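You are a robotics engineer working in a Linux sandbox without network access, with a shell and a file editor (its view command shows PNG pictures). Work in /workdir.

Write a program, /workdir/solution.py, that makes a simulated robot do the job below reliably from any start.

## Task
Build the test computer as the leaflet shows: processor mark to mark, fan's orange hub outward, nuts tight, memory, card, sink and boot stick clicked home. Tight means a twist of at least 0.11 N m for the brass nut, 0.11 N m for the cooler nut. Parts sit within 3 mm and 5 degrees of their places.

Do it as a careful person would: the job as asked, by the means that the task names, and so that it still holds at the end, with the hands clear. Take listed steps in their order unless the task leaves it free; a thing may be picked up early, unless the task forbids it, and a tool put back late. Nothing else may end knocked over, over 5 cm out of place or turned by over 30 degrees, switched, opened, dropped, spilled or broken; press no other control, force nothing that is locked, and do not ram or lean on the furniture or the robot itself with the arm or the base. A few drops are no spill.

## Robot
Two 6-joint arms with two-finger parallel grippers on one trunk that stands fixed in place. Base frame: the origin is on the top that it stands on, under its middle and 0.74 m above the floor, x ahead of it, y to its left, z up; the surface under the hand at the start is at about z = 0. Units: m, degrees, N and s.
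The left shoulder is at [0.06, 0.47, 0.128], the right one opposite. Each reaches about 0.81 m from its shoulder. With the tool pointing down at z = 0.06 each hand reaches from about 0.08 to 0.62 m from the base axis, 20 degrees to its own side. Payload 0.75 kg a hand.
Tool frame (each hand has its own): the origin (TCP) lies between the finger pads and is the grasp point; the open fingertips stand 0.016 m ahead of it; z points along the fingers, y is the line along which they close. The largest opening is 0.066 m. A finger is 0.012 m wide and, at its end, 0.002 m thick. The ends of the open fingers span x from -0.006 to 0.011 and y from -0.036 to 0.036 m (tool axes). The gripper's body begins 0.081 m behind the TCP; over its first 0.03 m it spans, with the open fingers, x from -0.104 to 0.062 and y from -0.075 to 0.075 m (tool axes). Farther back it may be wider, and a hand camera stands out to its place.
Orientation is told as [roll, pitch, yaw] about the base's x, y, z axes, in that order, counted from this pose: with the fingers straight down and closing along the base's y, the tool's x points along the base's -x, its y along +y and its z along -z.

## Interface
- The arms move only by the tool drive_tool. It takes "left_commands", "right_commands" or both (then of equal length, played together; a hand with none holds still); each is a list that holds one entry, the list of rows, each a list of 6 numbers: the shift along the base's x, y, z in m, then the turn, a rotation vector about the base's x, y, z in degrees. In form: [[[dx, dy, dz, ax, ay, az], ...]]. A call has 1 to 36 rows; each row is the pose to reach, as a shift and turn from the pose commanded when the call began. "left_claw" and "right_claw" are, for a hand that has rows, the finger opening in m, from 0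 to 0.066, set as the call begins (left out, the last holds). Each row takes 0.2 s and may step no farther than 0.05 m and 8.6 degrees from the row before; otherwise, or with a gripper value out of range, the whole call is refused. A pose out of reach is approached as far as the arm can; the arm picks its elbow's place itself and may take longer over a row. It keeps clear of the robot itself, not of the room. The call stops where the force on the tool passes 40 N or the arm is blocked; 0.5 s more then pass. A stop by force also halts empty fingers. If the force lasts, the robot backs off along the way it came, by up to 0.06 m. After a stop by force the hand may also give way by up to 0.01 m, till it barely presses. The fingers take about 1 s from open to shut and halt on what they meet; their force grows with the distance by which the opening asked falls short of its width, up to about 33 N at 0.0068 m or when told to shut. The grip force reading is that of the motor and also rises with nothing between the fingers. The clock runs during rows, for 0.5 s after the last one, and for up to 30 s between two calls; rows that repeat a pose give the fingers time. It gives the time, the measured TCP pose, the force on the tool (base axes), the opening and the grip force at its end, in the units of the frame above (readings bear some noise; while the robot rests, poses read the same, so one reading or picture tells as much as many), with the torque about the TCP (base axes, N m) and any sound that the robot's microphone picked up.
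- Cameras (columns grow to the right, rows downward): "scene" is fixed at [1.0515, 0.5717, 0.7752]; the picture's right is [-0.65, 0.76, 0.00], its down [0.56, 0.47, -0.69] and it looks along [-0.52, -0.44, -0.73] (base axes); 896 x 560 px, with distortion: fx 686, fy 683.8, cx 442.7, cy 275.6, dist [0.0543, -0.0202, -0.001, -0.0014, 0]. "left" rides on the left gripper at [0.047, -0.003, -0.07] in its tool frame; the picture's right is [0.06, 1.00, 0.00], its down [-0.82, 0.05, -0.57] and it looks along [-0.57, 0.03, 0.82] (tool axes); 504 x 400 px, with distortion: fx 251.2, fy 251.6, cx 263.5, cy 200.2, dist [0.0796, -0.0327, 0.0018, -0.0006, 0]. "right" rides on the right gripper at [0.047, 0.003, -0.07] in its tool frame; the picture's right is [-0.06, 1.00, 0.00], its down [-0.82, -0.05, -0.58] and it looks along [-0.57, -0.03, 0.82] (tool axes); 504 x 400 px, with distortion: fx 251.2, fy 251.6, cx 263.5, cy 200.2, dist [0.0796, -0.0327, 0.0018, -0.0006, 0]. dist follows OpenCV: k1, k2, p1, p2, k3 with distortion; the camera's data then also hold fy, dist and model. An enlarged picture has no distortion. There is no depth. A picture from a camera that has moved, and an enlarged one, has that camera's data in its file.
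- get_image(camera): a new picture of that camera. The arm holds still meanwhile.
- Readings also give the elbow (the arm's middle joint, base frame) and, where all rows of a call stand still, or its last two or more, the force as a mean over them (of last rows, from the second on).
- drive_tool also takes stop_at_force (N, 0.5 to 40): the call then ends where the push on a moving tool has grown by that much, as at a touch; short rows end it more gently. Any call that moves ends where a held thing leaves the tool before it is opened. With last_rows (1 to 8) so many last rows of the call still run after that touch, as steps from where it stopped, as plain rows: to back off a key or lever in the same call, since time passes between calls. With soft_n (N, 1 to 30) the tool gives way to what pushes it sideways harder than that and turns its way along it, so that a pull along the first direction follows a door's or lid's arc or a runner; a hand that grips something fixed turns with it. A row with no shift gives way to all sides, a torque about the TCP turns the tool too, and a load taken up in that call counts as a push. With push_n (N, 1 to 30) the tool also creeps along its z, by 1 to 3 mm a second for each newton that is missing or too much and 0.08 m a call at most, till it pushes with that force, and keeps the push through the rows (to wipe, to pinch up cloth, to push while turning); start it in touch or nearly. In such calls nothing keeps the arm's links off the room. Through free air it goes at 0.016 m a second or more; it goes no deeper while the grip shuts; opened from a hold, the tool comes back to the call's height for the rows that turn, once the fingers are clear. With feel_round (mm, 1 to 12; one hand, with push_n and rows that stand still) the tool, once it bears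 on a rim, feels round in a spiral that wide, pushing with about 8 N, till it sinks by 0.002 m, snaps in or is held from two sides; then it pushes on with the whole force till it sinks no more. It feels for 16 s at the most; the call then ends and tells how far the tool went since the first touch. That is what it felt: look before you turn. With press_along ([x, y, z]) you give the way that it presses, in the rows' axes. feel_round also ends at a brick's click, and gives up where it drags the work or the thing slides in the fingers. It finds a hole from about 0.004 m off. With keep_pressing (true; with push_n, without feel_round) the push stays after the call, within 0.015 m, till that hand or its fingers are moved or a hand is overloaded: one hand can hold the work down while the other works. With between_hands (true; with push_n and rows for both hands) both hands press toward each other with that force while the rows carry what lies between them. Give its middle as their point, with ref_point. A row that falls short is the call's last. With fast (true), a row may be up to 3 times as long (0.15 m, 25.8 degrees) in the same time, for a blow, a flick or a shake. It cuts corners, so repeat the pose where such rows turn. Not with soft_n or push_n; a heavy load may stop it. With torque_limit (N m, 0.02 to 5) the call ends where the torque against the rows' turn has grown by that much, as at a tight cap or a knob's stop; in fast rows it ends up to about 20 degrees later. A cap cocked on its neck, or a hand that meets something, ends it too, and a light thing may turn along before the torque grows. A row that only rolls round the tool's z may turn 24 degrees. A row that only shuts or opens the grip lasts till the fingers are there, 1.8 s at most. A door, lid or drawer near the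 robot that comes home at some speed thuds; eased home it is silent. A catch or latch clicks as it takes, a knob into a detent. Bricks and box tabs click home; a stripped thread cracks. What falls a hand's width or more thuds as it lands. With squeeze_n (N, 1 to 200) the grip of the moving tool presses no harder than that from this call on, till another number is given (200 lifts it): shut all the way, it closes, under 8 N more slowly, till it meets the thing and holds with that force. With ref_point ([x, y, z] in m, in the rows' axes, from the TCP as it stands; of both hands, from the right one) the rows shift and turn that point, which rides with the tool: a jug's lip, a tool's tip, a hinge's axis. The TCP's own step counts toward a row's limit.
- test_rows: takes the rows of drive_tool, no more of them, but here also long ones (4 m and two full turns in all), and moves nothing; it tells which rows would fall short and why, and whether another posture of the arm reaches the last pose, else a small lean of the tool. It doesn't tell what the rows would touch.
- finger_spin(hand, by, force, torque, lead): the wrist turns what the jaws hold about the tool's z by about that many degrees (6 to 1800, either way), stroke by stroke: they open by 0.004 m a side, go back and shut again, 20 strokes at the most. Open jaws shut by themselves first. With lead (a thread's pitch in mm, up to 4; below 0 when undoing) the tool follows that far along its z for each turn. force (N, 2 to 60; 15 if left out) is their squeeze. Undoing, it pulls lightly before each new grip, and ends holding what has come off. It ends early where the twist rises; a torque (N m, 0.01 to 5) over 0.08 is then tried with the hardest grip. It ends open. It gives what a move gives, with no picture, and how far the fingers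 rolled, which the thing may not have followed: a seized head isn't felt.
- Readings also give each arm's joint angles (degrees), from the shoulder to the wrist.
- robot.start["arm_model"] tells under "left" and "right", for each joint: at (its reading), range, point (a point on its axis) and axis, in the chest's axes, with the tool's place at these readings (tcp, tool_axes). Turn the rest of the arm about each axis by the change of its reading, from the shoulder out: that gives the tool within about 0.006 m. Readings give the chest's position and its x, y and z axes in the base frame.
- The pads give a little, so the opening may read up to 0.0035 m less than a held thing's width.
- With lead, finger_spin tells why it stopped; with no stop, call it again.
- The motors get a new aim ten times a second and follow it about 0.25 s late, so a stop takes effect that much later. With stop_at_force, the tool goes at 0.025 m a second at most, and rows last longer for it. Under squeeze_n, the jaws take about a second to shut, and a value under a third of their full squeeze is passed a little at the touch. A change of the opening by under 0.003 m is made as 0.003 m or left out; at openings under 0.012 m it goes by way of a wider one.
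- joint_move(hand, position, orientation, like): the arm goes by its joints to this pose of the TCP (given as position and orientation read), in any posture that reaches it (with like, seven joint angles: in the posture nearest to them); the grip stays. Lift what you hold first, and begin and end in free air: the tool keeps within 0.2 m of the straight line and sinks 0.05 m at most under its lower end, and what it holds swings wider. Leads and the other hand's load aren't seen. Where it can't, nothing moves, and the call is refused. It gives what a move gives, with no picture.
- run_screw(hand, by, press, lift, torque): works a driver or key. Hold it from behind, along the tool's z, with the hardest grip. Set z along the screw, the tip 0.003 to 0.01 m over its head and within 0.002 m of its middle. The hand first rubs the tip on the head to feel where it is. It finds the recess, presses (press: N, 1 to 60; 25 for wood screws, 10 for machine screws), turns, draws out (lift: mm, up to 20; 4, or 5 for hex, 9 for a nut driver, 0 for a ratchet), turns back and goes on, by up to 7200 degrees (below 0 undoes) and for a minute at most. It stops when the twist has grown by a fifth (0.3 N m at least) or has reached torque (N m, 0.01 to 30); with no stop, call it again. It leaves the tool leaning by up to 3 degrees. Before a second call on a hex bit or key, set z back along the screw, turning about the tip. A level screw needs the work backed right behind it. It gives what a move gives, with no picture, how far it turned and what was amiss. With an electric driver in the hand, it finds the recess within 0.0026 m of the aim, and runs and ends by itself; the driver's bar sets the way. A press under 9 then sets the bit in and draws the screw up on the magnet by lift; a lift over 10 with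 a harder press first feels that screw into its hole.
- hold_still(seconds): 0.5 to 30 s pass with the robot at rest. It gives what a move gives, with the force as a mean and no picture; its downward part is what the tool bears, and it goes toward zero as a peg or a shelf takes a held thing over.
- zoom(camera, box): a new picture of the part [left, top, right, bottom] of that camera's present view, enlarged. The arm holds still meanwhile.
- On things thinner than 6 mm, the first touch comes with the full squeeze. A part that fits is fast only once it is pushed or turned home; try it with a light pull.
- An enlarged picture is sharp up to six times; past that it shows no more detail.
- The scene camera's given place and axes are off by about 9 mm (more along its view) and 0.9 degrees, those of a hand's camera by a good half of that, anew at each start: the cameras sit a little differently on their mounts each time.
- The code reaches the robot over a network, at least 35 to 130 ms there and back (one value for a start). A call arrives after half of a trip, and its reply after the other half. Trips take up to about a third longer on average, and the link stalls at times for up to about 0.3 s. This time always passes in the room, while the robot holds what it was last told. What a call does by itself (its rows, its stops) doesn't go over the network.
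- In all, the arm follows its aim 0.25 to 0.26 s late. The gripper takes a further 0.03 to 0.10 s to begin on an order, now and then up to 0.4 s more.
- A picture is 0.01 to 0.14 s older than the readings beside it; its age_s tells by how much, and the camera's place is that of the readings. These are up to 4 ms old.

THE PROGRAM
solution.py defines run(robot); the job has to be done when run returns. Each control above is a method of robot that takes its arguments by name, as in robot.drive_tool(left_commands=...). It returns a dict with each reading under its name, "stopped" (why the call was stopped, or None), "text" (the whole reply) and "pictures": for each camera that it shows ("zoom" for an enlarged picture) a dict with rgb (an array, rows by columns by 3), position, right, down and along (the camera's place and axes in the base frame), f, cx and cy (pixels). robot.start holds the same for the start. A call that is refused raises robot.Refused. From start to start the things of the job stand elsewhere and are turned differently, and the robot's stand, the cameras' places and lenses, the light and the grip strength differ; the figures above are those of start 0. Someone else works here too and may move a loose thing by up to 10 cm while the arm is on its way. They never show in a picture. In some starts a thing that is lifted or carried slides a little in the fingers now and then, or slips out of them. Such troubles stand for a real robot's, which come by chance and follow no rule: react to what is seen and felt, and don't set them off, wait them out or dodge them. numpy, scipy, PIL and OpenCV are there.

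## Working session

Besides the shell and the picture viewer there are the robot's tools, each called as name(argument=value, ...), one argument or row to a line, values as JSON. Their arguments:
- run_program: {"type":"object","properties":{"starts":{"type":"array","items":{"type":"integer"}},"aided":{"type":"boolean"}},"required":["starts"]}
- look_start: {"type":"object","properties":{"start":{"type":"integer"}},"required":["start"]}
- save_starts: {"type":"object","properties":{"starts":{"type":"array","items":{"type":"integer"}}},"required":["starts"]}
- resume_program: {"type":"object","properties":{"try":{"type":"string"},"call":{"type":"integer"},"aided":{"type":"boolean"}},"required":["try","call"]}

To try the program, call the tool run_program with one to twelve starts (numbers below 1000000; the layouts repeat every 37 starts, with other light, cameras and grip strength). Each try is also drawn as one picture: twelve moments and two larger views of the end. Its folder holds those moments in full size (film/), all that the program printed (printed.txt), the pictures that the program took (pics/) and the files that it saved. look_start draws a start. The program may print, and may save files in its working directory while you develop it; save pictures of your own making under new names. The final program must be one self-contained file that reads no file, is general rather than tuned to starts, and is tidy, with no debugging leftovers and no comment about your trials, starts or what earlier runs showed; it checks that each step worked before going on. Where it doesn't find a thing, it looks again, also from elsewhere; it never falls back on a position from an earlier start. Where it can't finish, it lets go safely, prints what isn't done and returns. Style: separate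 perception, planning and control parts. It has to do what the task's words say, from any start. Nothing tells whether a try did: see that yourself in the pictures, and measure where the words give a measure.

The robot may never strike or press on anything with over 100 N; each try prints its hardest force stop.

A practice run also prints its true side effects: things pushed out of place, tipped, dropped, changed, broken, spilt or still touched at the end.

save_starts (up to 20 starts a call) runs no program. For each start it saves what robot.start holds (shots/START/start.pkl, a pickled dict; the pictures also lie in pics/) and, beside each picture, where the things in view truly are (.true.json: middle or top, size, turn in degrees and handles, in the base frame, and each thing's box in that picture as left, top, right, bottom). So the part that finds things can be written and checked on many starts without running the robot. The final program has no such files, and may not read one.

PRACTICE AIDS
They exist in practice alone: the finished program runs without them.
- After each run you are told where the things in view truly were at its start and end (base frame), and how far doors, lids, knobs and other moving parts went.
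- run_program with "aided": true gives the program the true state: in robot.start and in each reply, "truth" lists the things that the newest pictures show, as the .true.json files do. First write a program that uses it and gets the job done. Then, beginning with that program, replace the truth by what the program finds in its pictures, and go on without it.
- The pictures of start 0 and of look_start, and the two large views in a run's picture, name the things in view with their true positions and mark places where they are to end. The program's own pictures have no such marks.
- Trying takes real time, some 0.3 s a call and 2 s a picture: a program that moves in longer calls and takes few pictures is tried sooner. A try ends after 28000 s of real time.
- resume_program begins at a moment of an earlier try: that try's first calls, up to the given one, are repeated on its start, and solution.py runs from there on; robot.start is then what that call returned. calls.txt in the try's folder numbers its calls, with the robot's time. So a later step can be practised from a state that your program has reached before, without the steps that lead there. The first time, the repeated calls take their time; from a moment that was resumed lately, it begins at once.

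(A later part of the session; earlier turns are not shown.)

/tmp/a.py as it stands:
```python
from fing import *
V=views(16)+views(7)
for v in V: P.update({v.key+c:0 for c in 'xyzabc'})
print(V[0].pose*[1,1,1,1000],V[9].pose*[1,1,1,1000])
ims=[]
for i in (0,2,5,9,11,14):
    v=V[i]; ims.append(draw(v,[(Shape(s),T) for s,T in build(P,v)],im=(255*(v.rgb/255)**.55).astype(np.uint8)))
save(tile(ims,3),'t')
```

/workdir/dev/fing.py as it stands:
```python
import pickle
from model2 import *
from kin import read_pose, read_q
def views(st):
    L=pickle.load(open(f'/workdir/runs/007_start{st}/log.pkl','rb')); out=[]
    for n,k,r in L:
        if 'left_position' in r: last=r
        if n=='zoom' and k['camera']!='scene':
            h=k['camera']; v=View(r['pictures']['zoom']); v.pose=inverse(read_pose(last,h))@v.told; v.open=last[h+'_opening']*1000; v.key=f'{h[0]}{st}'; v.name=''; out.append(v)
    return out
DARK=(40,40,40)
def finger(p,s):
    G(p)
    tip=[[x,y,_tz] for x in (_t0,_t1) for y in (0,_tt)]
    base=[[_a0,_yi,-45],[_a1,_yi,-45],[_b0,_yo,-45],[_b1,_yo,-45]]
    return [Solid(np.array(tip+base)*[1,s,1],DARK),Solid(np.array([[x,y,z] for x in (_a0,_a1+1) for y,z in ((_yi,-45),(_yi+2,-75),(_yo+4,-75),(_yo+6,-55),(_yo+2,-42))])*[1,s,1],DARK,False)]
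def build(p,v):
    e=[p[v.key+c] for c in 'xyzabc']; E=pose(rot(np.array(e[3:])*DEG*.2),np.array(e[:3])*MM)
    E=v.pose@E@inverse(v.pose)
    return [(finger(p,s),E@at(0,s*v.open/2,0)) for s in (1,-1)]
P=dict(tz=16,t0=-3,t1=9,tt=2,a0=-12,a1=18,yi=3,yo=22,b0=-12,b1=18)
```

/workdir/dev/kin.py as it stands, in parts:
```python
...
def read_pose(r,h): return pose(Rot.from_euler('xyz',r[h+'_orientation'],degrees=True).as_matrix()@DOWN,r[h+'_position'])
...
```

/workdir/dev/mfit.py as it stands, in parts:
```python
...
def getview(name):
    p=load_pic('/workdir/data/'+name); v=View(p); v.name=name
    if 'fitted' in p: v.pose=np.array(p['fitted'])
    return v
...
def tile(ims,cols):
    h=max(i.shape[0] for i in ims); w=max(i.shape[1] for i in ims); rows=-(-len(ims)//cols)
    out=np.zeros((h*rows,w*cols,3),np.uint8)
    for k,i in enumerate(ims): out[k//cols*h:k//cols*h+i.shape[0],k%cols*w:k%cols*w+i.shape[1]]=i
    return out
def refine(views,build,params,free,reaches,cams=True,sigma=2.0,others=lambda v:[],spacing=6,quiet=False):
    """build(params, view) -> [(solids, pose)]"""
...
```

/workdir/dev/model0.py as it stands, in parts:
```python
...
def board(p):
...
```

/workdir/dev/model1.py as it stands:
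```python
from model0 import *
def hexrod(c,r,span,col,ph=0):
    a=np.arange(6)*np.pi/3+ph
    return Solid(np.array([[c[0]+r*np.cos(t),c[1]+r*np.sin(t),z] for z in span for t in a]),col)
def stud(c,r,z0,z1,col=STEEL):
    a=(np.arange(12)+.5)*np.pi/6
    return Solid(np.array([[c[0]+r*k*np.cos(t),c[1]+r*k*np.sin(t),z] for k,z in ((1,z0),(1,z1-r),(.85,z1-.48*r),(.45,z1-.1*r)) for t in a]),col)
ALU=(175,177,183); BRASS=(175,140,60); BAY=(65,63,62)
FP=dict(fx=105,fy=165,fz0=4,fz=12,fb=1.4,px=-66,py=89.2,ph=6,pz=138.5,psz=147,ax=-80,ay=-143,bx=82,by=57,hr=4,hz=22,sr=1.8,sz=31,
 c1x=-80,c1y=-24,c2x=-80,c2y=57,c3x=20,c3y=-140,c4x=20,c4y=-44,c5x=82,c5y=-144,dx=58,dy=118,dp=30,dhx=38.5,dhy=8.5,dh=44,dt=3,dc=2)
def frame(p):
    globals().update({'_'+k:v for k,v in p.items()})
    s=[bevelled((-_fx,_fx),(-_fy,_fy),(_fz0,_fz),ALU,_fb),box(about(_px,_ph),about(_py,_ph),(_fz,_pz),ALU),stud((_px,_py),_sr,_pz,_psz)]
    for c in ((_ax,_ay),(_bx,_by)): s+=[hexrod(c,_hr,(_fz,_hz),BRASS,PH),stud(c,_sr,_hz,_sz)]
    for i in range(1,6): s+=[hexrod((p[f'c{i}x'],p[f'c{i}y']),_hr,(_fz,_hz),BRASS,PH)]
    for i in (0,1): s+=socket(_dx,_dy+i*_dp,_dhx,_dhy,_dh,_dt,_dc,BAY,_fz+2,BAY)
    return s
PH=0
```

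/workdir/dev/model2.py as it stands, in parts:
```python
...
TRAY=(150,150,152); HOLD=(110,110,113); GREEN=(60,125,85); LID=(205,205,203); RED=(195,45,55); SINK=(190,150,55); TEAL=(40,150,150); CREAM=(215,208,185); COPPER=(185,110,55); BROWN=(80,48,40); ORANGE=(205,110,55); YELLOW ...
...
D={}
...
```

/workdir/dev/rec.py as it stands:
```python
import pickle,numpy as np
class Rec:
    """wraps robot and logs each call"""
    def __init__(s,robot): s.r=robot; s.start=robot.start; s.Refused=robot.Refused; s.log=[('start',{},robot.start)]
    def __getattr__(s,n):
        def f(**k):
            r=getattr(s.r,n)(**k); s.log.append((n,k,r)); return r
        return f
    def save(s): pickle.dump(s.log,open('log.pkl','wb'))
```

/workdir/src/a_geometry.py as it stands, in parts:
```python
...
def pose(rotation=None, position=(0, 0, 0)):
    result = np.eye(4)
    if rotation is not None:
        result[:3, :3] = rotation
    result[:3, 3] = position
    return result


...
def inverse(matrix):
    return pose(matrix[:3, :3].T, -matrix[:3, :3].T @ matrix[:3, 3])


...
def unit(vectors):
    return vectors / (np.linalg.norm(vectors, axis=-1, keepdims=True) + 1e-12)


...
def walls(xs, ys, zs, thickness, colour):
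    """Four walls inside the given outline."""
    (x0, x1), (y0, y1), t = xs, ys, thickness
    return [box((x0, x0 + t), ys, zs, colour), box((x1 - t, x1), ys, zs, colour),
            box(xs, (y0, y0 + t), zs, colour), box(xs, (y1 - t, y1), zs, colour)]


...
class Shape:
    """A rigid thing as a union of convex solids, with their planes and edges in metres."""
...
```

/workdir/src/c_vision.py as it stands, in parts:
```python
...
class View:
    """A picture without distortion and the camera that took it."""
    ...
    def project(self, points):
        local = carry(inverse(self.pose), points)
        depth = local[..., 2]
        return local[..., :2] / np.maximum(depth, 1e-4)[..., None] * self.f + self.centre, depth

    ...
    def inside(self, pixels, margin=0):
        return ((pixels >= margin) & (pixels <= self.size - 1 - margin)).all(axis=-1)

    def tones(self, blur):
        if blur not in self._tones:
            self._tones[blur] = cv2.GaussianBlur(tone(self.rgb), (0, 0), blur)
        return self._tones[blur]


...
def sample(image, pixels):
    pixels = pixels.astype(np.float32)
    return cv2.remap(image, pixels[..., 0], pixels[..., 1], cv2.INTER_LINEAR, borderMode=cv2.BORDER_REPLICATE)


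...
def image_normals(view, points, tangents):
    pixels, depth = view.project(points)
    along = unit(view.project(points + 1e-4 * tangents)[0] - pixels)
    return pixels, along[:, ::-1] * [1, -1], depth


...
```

View /workdir/pics/t.png

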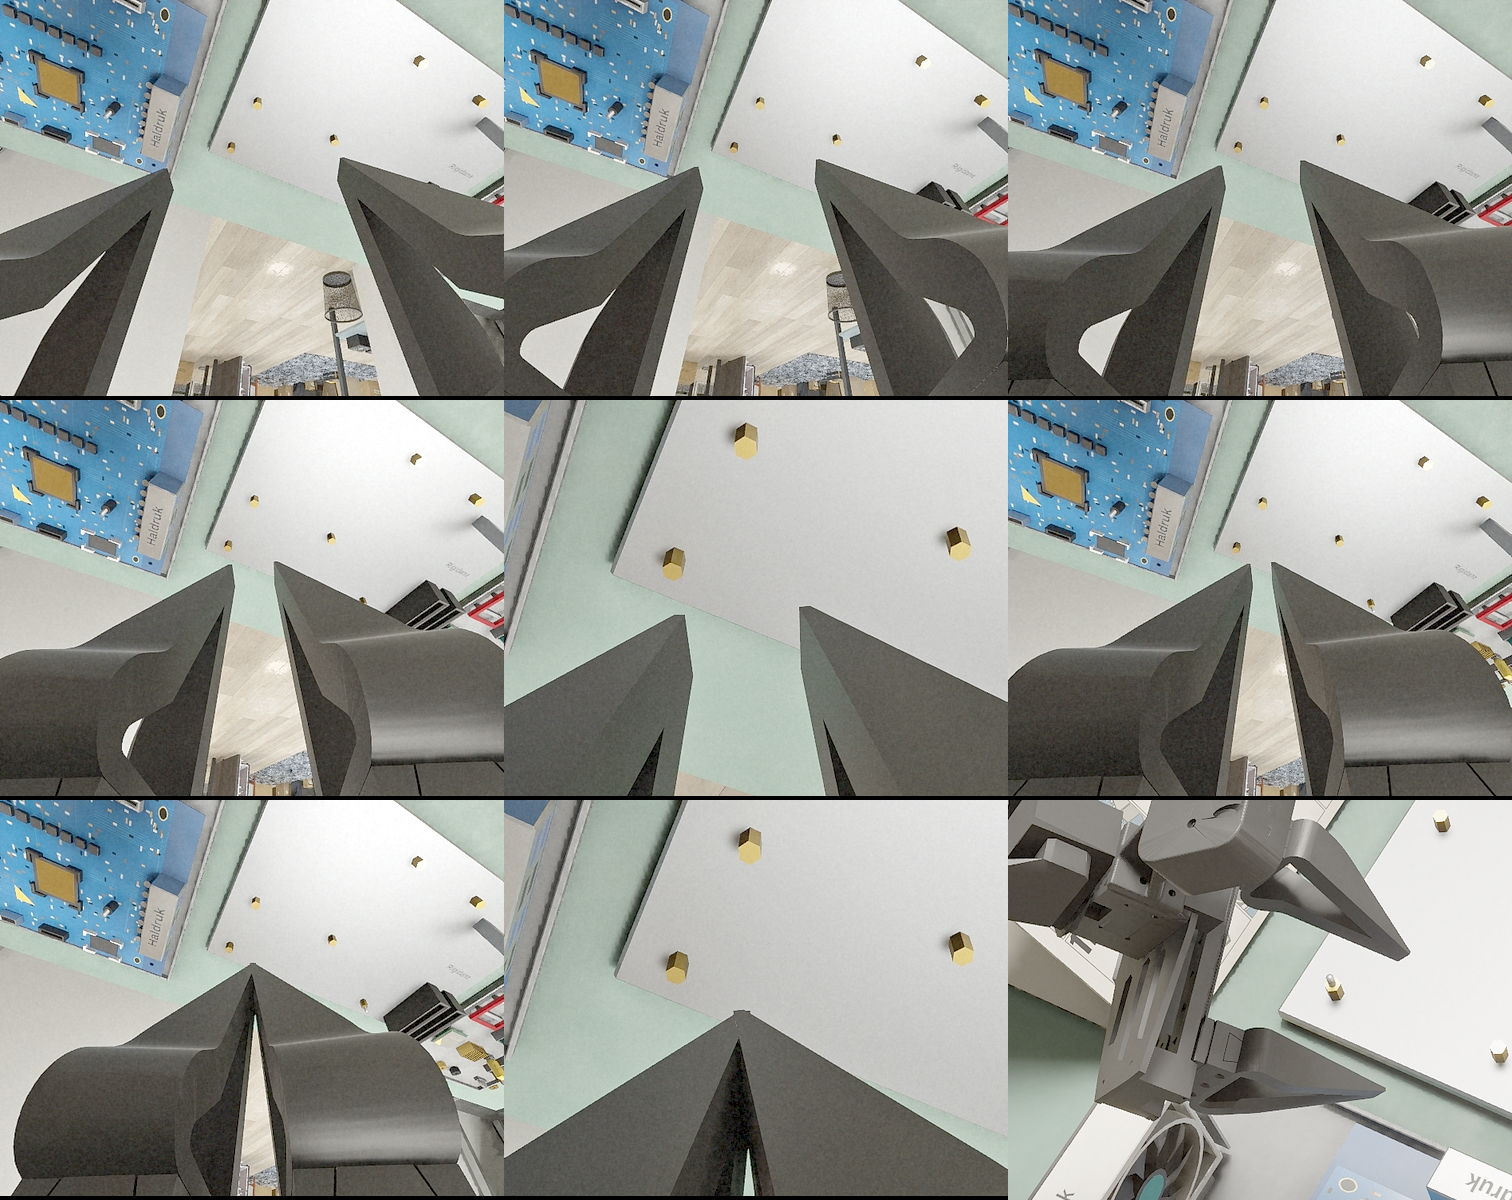

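```bash
cd /workdir; sed -i 's|^exec python|rm -f /workdir/pics/t.png\nexec python|' py; sed -i "s/^    G(p)$/    globals().update({'_'+k:v for k,v in p.items()})/" dev/fing.py; ./py /tmp/a.py >/dev/null
```

```text
(no output)
```

View /workdir/pics/t.png

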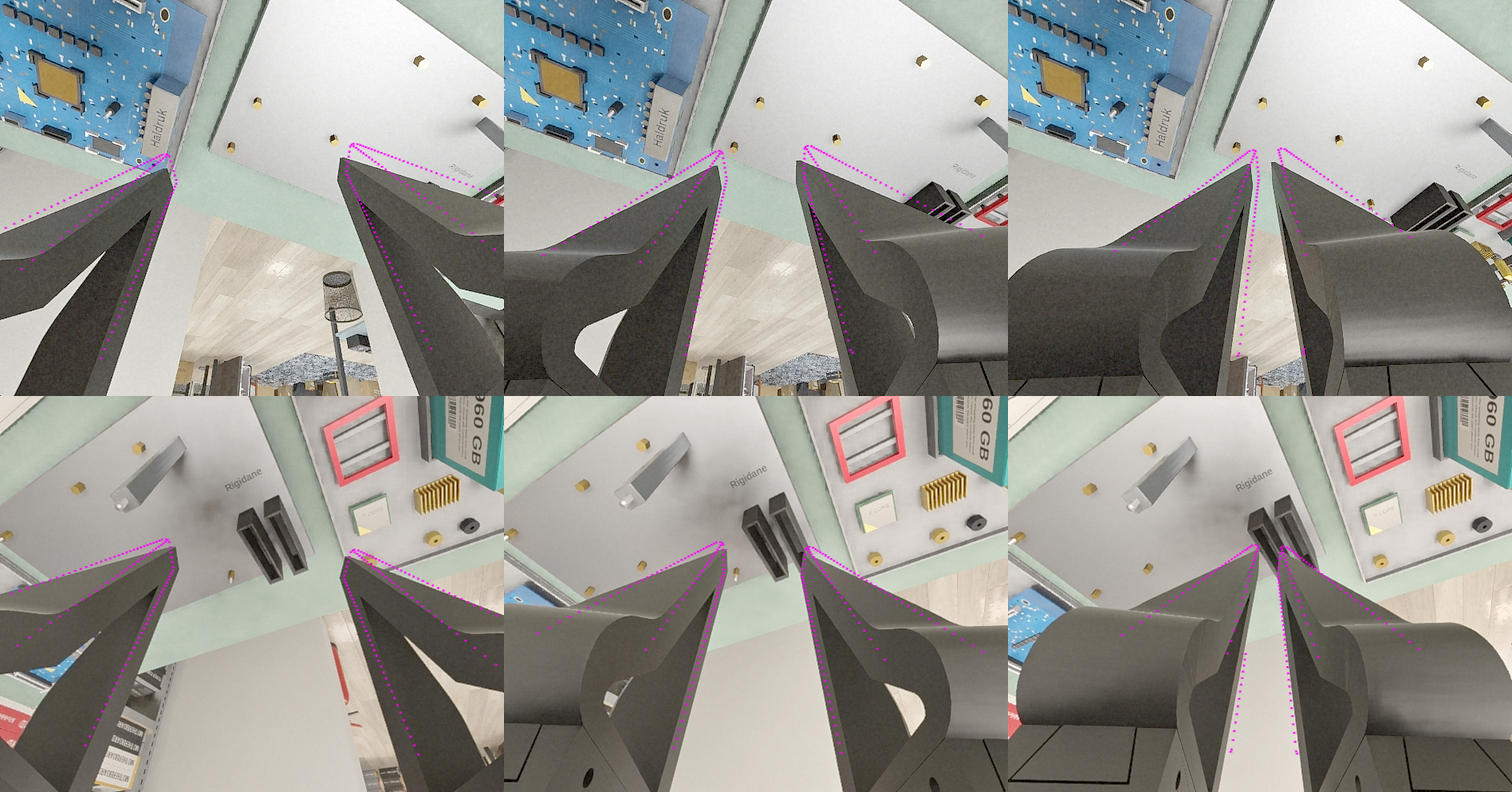

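```bash
cd /workdir; cat > /tmp/a.py <<'E'
from fing import *
from scipy.optimize import least_squares
V=sum([views(s) for s in (16,7,4,0)],[])
for s in range(20):
    r=pickle.load(open(f'/workdir/shots/{s}/start.pkl','rb'))
    for h in ('left','right'):
        v=View(r['pictures'][h]); v.pose=inverse(read_pose(r,h))@v.told; v.open=r[h+'_opening']*1000; v.key=f'{h[0]}{s}'; V.append(v)
for h in 'lr':
    M=np.array([v.pose for v in V if v.key[0]==h]); print(h,(M.mean(0)*[1,1,1,1000]).round(4).tolist(),M.std(0)[:3,3]*1000)
    m=M.mean(0); u,_,w=np.linalg.svd(m[:3,:3]); m[:3,:3]=u@w
    for v in V:
        if v.key[0]==h: v.nom=m
keys=sorted({v.key for v in V})
g=np.array([15.4,8,-1.5,1.2, 17,20,-10,3, 20,-46,0.])
def segs(g):
    tz,t1,t0,tt,cx,cy,dx,dy,ex,ez,y0=g
    return np.array([[[t1,y0+tt,tz],[cx,cy,-35]],[[dx,dy,-55],[t0,y0,tz]],[[t0,y0,tz],[t1,y0,tz]],[[ex,32,ez],[ex,24,ez]]])
off={k:np.zeros(6) for k in keys}
def cam(v,e): return v.nom@pose(rot(e[3:]*DEG),e[:3]*MM)
def pts(g,v,si,t,s):
    S=segs(g); P=S[si,0]+(S[si,1]-S[si,0])*t[:,None]; d=S[si,1]-S[si,0]; m=np.c_[np.ones(len(s)),s,np.ones(len(s))]
    return (P+[0,v.open/2,0])*m*MM,unit(d*m)
si=np.repeat([0,1,2],[22,22,4]); t=np.r_[np.linspace(.03,.9,22),np.linspace(.1,.97,22),np.linspace(.2,.8,4)]
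si=np.r_[si,si]; t=np.r_[t,t]; sd=np.repeat([1,-1],len(t)//2)
for reach in (24,24,16,10,6,4,3,3):
    obs=[]
    for v in V:
        if v.open<5: continue
        v.pose=cam(v,off[v.key]); P,T=pts(g,v,si,t,sd); px,nm,_=image_normals(v,P,T); nm=nm*sd[:,None]
        k=v.f/255; o=np.arange(-reach*k,reach*k+.1,.5); im=v.tones(1.0 if reach<8 else 2.).mean(2)
        pr=sample(im,px[:,None]+o[None,:,None]*nm[:,None]); gr=(pr[:,2:]-pr[:,:-2]); 
        if reach==24 and v is V[0]: print('pol',np.sign(gr[np.arange(len(gr)),np.abs(gr).argmax(1)]))
        gr=gr*POL if (POL:=1) else 0
        j=np.abs(gr).argmax(1); ok=v.inside(px,6)&(np.abs(gr).max(1)>.06)&(j>0)&(j<gr.shape[1]-1)
        gr=np.abs(gr); i=np.arange(len(j)); jj=np.clip(j,1,gr.shape[1]-2); fr=.5*(gr[i,jj-1]-gr[i,jj+1])/np.minimum(gr[i,jj-1]-2*gr[i,jj]+gr[i,jj+1],-1e-9)
        obs.append((v,ok,px+(o[1:-1][j]+.5*fr)[:,None]*nm,nm))
    def res(x):
        out=[]
        for v,ok,q,nm in obs:
            v.pose=cam(v,x[11+6*keys.index(v.key):][:6]); r=((v.project(pts(x[:11],v,si,t,sd)[0])[0]-q)*nm).sum(1)[ok]/(v.f/255); out.append(r)
        return out
    x=np.r_[g,np.concatenate([off[k] for k in keys])]
    for it in range(3):
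        r0=res(x); J=np.zeros((sum(map(len,r0)),len(x))); own=np.concatenate([[keys.index(o[0].key)]*len(r) for o,r in zip(obs,r0)]).astype(int); r0=np.concatenate(r0)
        for j in range(11): d=x.copy(); d[j]+=.01; J[:,j]=(np.concatenate(res(d))-r0)/.01
        for j in range(6): d=x.copy(); d[11+j::6]+=.01; J[np.arange(len(r0)),11+6*own+j]=(np.concatenate(res(d))-r0)/.01
        w=1/(1+(r0/(reach*.15))**2)/max(1,reach/4)**2
        pr=np.r_[np.full(11,1e-2),np.tile([1/9]*3+[1/.3**2]*3,len(keys))]; x0=np.r_[g,np.zeros(len(x)-11)]
        x=x-np.linalg.solve(J.T@(J*w[:,None])+np.diag(pr),J.T@(w*r0)+pr*(x-x0))
    g=x[:11]; off={k:x[11+6*i:][:6] for i,k in enumerate(keys)}
    print(reach,g,np.median(np.abs(r0)))
O=np.array(list(off.values())); print(O.mean(0),O.std(0))
for k in ('l16','r16','l7','r7','l4','r4','l0','r0'): print(k,off[k])
pickle.dump((g,off),open('/workdir/data/finger.pkl','wb'))
ims=[]
for i in (0,3,4,11,len(V)-1,len(V)-6):
    v=V[i]; v.pose=cam(v,off[v.key]); im=(255*(v.rgb/255)**.55).astype(np.uint8)
    for p in v.project(pts(g,v,si,t,sd)[0])[0]: cv2.circle(im,(int(p[0]*16),int(p[1]*16)),16,(255,0,255),-1,cv2.LINE_AA,4)
    ims.append(im)
save(tile(ims,3),'t')
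E
./py /tmp/a.py
```

```text
l [[0.0595, -0.8168, -0.5738, 47.0719], [0.9982, 0.0487, 0.0342, -2.5946], [0.0001, -0.5749, 0.8183, -70.2598], [0.0, 0.0, 0.0, 1000.0]] [0.73 0.48 0.24]
r [[-0.06, -0.8169, -0.5736, 47.4958], [0.9982, -0.0491, -0.0345, 3.0997], [0.0, -0.5747, 0.8184, -70.4195], [0.0, 0.0, 0.0, 1000.0]] [0.56 0.34 0.44]
pol [ 1.  1.  1.  1.  1.  1.  1.  1.  1.  1.  1.  1.  1.  1.  1.  1.  1.  1.  1.  1.  1.  1.  1.  1.  1.  1.  1.  1.  1.  1.  1.  1.  1.  1.  1.  1.  1.  1.  1.  1.  1.  1.
  1.  1.  1.  1.  1. -1.  1.  1.  1.  1.  1.  1.  1.  1.  1.  1.  1.  1.  1.  1.  1.  1.  1.  1.  1.  1.  1.  1.  1.  1.  1.  1.  1.  1.  1.  1.  1.  1.  1.  1.  1.  1.
  1.  1.  1.  1.  1.  1.  1.  1.  1.  1.  1.  1.]
24 [ 14.55   8.52  -0.61   0.98  17.12  22.83 -23.7    6.76  20.   -46.    -0.16] 1.873386824278766
pol [ 1.  1.  1.  1.  1.  1.  1.  1.  1.  1.  1.  1.  1.  1.  1.  1.  1.  1.  1.  1.  1. -1.  1.  1.  1.  1.  1.  1.  1.  1.  1.  1.  1.  1.  1.  1.  1.  1.  1.  1.  1.  1.
  1.  1.  1.  1.  1.  1.  1.  1.  1.  1.  1.  1.  1.  1.  1.  1.  1.  1.  1.  1.  1.  1.  1.  1.  1.  1.  1.  1.  1.  1.  1.  1.  1.  1.  1.  1.  1.  1.  1.  1.  1.  1.
  1.  1.  1.  1.  1.  1.  1.  1.  1.  1.  1.  1.]
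24 [ 14.88   7.6   -1.14   3.89  18.15  23.94 -27.78   7.49  20.   -46.    -0.18] 0.7020034778806079
16 [ 15.24   8.01  -1.35   2.81  18.48  23.84 -27.59   7.28  20.   -46.    -0.14] 0.31989882018240234
10 [ 15.38   8.14  -1.37   2.41  18.53  23.8  -27.37   7.17  20.   -46.    -0.11] 0.2242391057816617
6 [ 15.28   8.42  -1.32   1.93  18.39  24.07 -27.14   7.06  20.   -46.    -0.11] 0.16755703760285448
4 [ 15.24   8.43  -1.31   1.99  18.37  24.04 -27.09   7.04  20.   -46.    -0.11] 0.14831392670192406
3 [ 15.18   8.44  -1.31   1.97  18.34  24.05 -27.06   7.03  20.   -46.    -0.11] 0.14206695958784438
3 [ 15.21   8.44  -1.32   1.94  18.35  24.06 -27.06   7.03  20.   -46.    -0.11] 0.14338771833286437
[-0.07 -0.03 -0.02 -0.    0.07 -0.03] [3.6  3.28 6.08 0.23 0.21 0.3 ]
l16 [ 0.28 -0.29 -7.41  0.23  0.05  0.01]
r16 [ 2.11 -2.76 -5.25  0.47  0.29  0.37]
l7 [-2.42  5.31  0.4  -0.29  0.5  -0.23]
r7 [-1.49  6.63 -1.78  0.16 -0.24  0.01]
l4 [-1.77  4.03  3.1   0.58  0.18 -0.14]
r4 [-3.55  6.72 -4.25 -0.37 -0.19  0.08]
l0 [-4.54 -1.45  8.19 -0.11  0.24  0.11]
r0 [ 5.04 -0.27  0.92 -0.04 -0.27 -0.19]
```

View /workdir/pics/t.png

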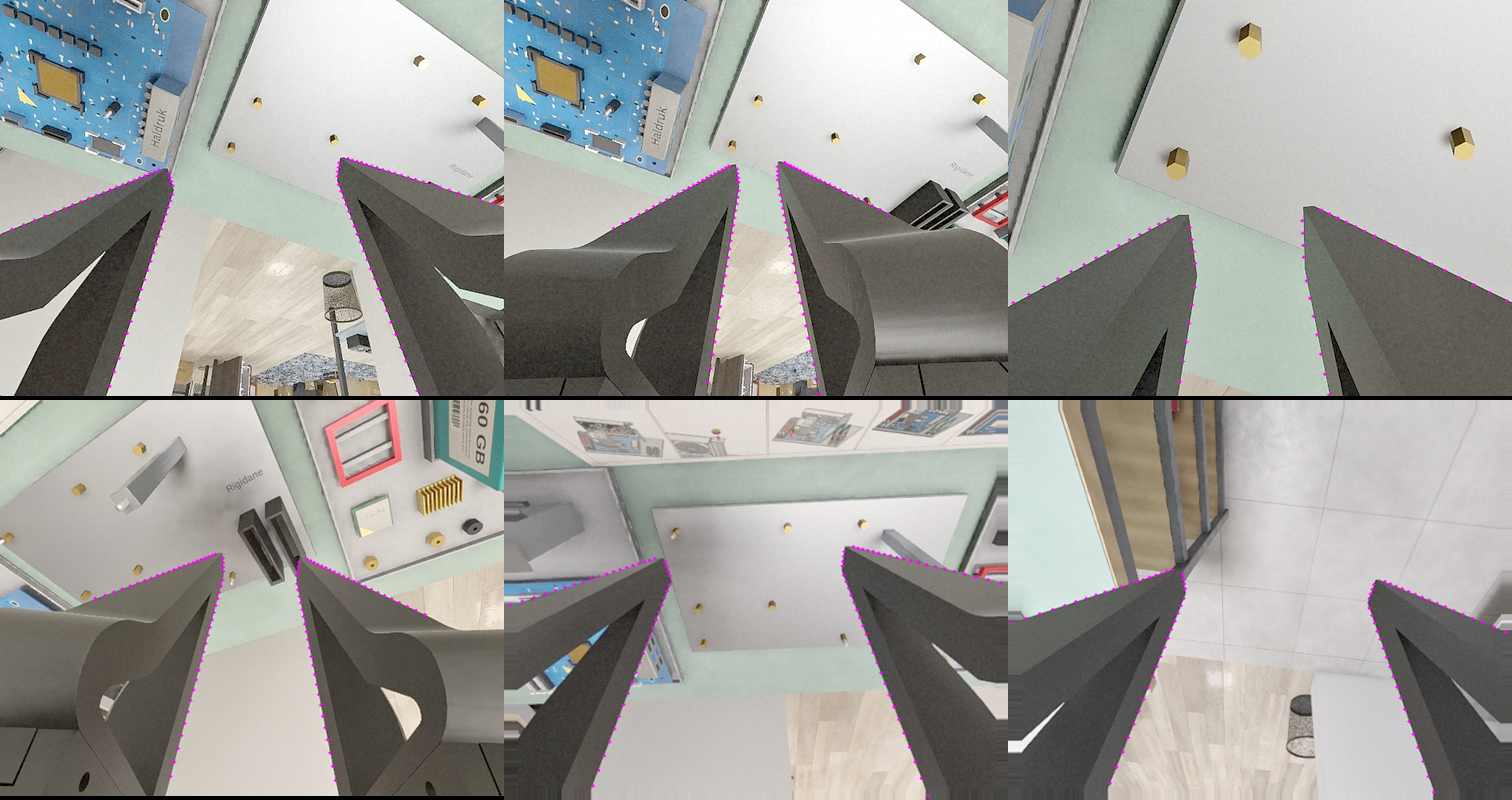

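```bash
cd /workdir
cat > /tmp/a.py <<'E'
import model2,pickle
from model2 import *
vs=[getview(n) for n in ('m7','m4','m0','m16','m18')]
def trays(p,v):
    globals().update({'_'+k:v for k,v in p.items()})
    return [([box((x0,x1),(y0,y1),(0,_f),TRAY)]+walls((x0,x1),(y0,y1),(_f,_h),_t,TRAY),np.eye(4)) for x0,x1,y0,y1 in ((_a0,_a1,_b0,_b1),(_c0,_c1,_d0,_d1))]
P=dict(a0=-147.3,a1=175.4,b0=195,b1=445,c0=-147.3,c1=175.4,d0=-445,d1=-195,f=4,h=11,t=2.8)
D.update(pickle.load(open('/workdir/data/parts.pkl','rb')))
oth=[(Shape(s),T) for n in D for s,T in getattr(model2,n)(D[n],vs[1])]+[(Shape(board(json.load(open('/workdir/data/board.json')))),at(67,-320,19.6))]
P=refine(vs,trays,P,[k for k in P if k!='f'],[6,4,3,3],cams=False,others=lambda v:oth)
from lib import Cam
ims=[]
for s in (14,1,3,13):
    r=pickle.load(open(f'/workdir/shots/{s}/start.pkl','rb')); ims.append(r['pictures']['scene']['rgb'])
save(tile(ims,2),'t')
E
./py /tmp/a.py
```

```text
m7:3290/0.29 m4:2453/0.30 m0:2721/0.60 m16:1892/0.56 m18:2031/0.43
a0=-147.68, a1=175.35, b0=195.19, b1=445.05, c0=-147.55, c1=175.37, d0=-445.13, d1=-195.20, h=11.03, t=2.75
```

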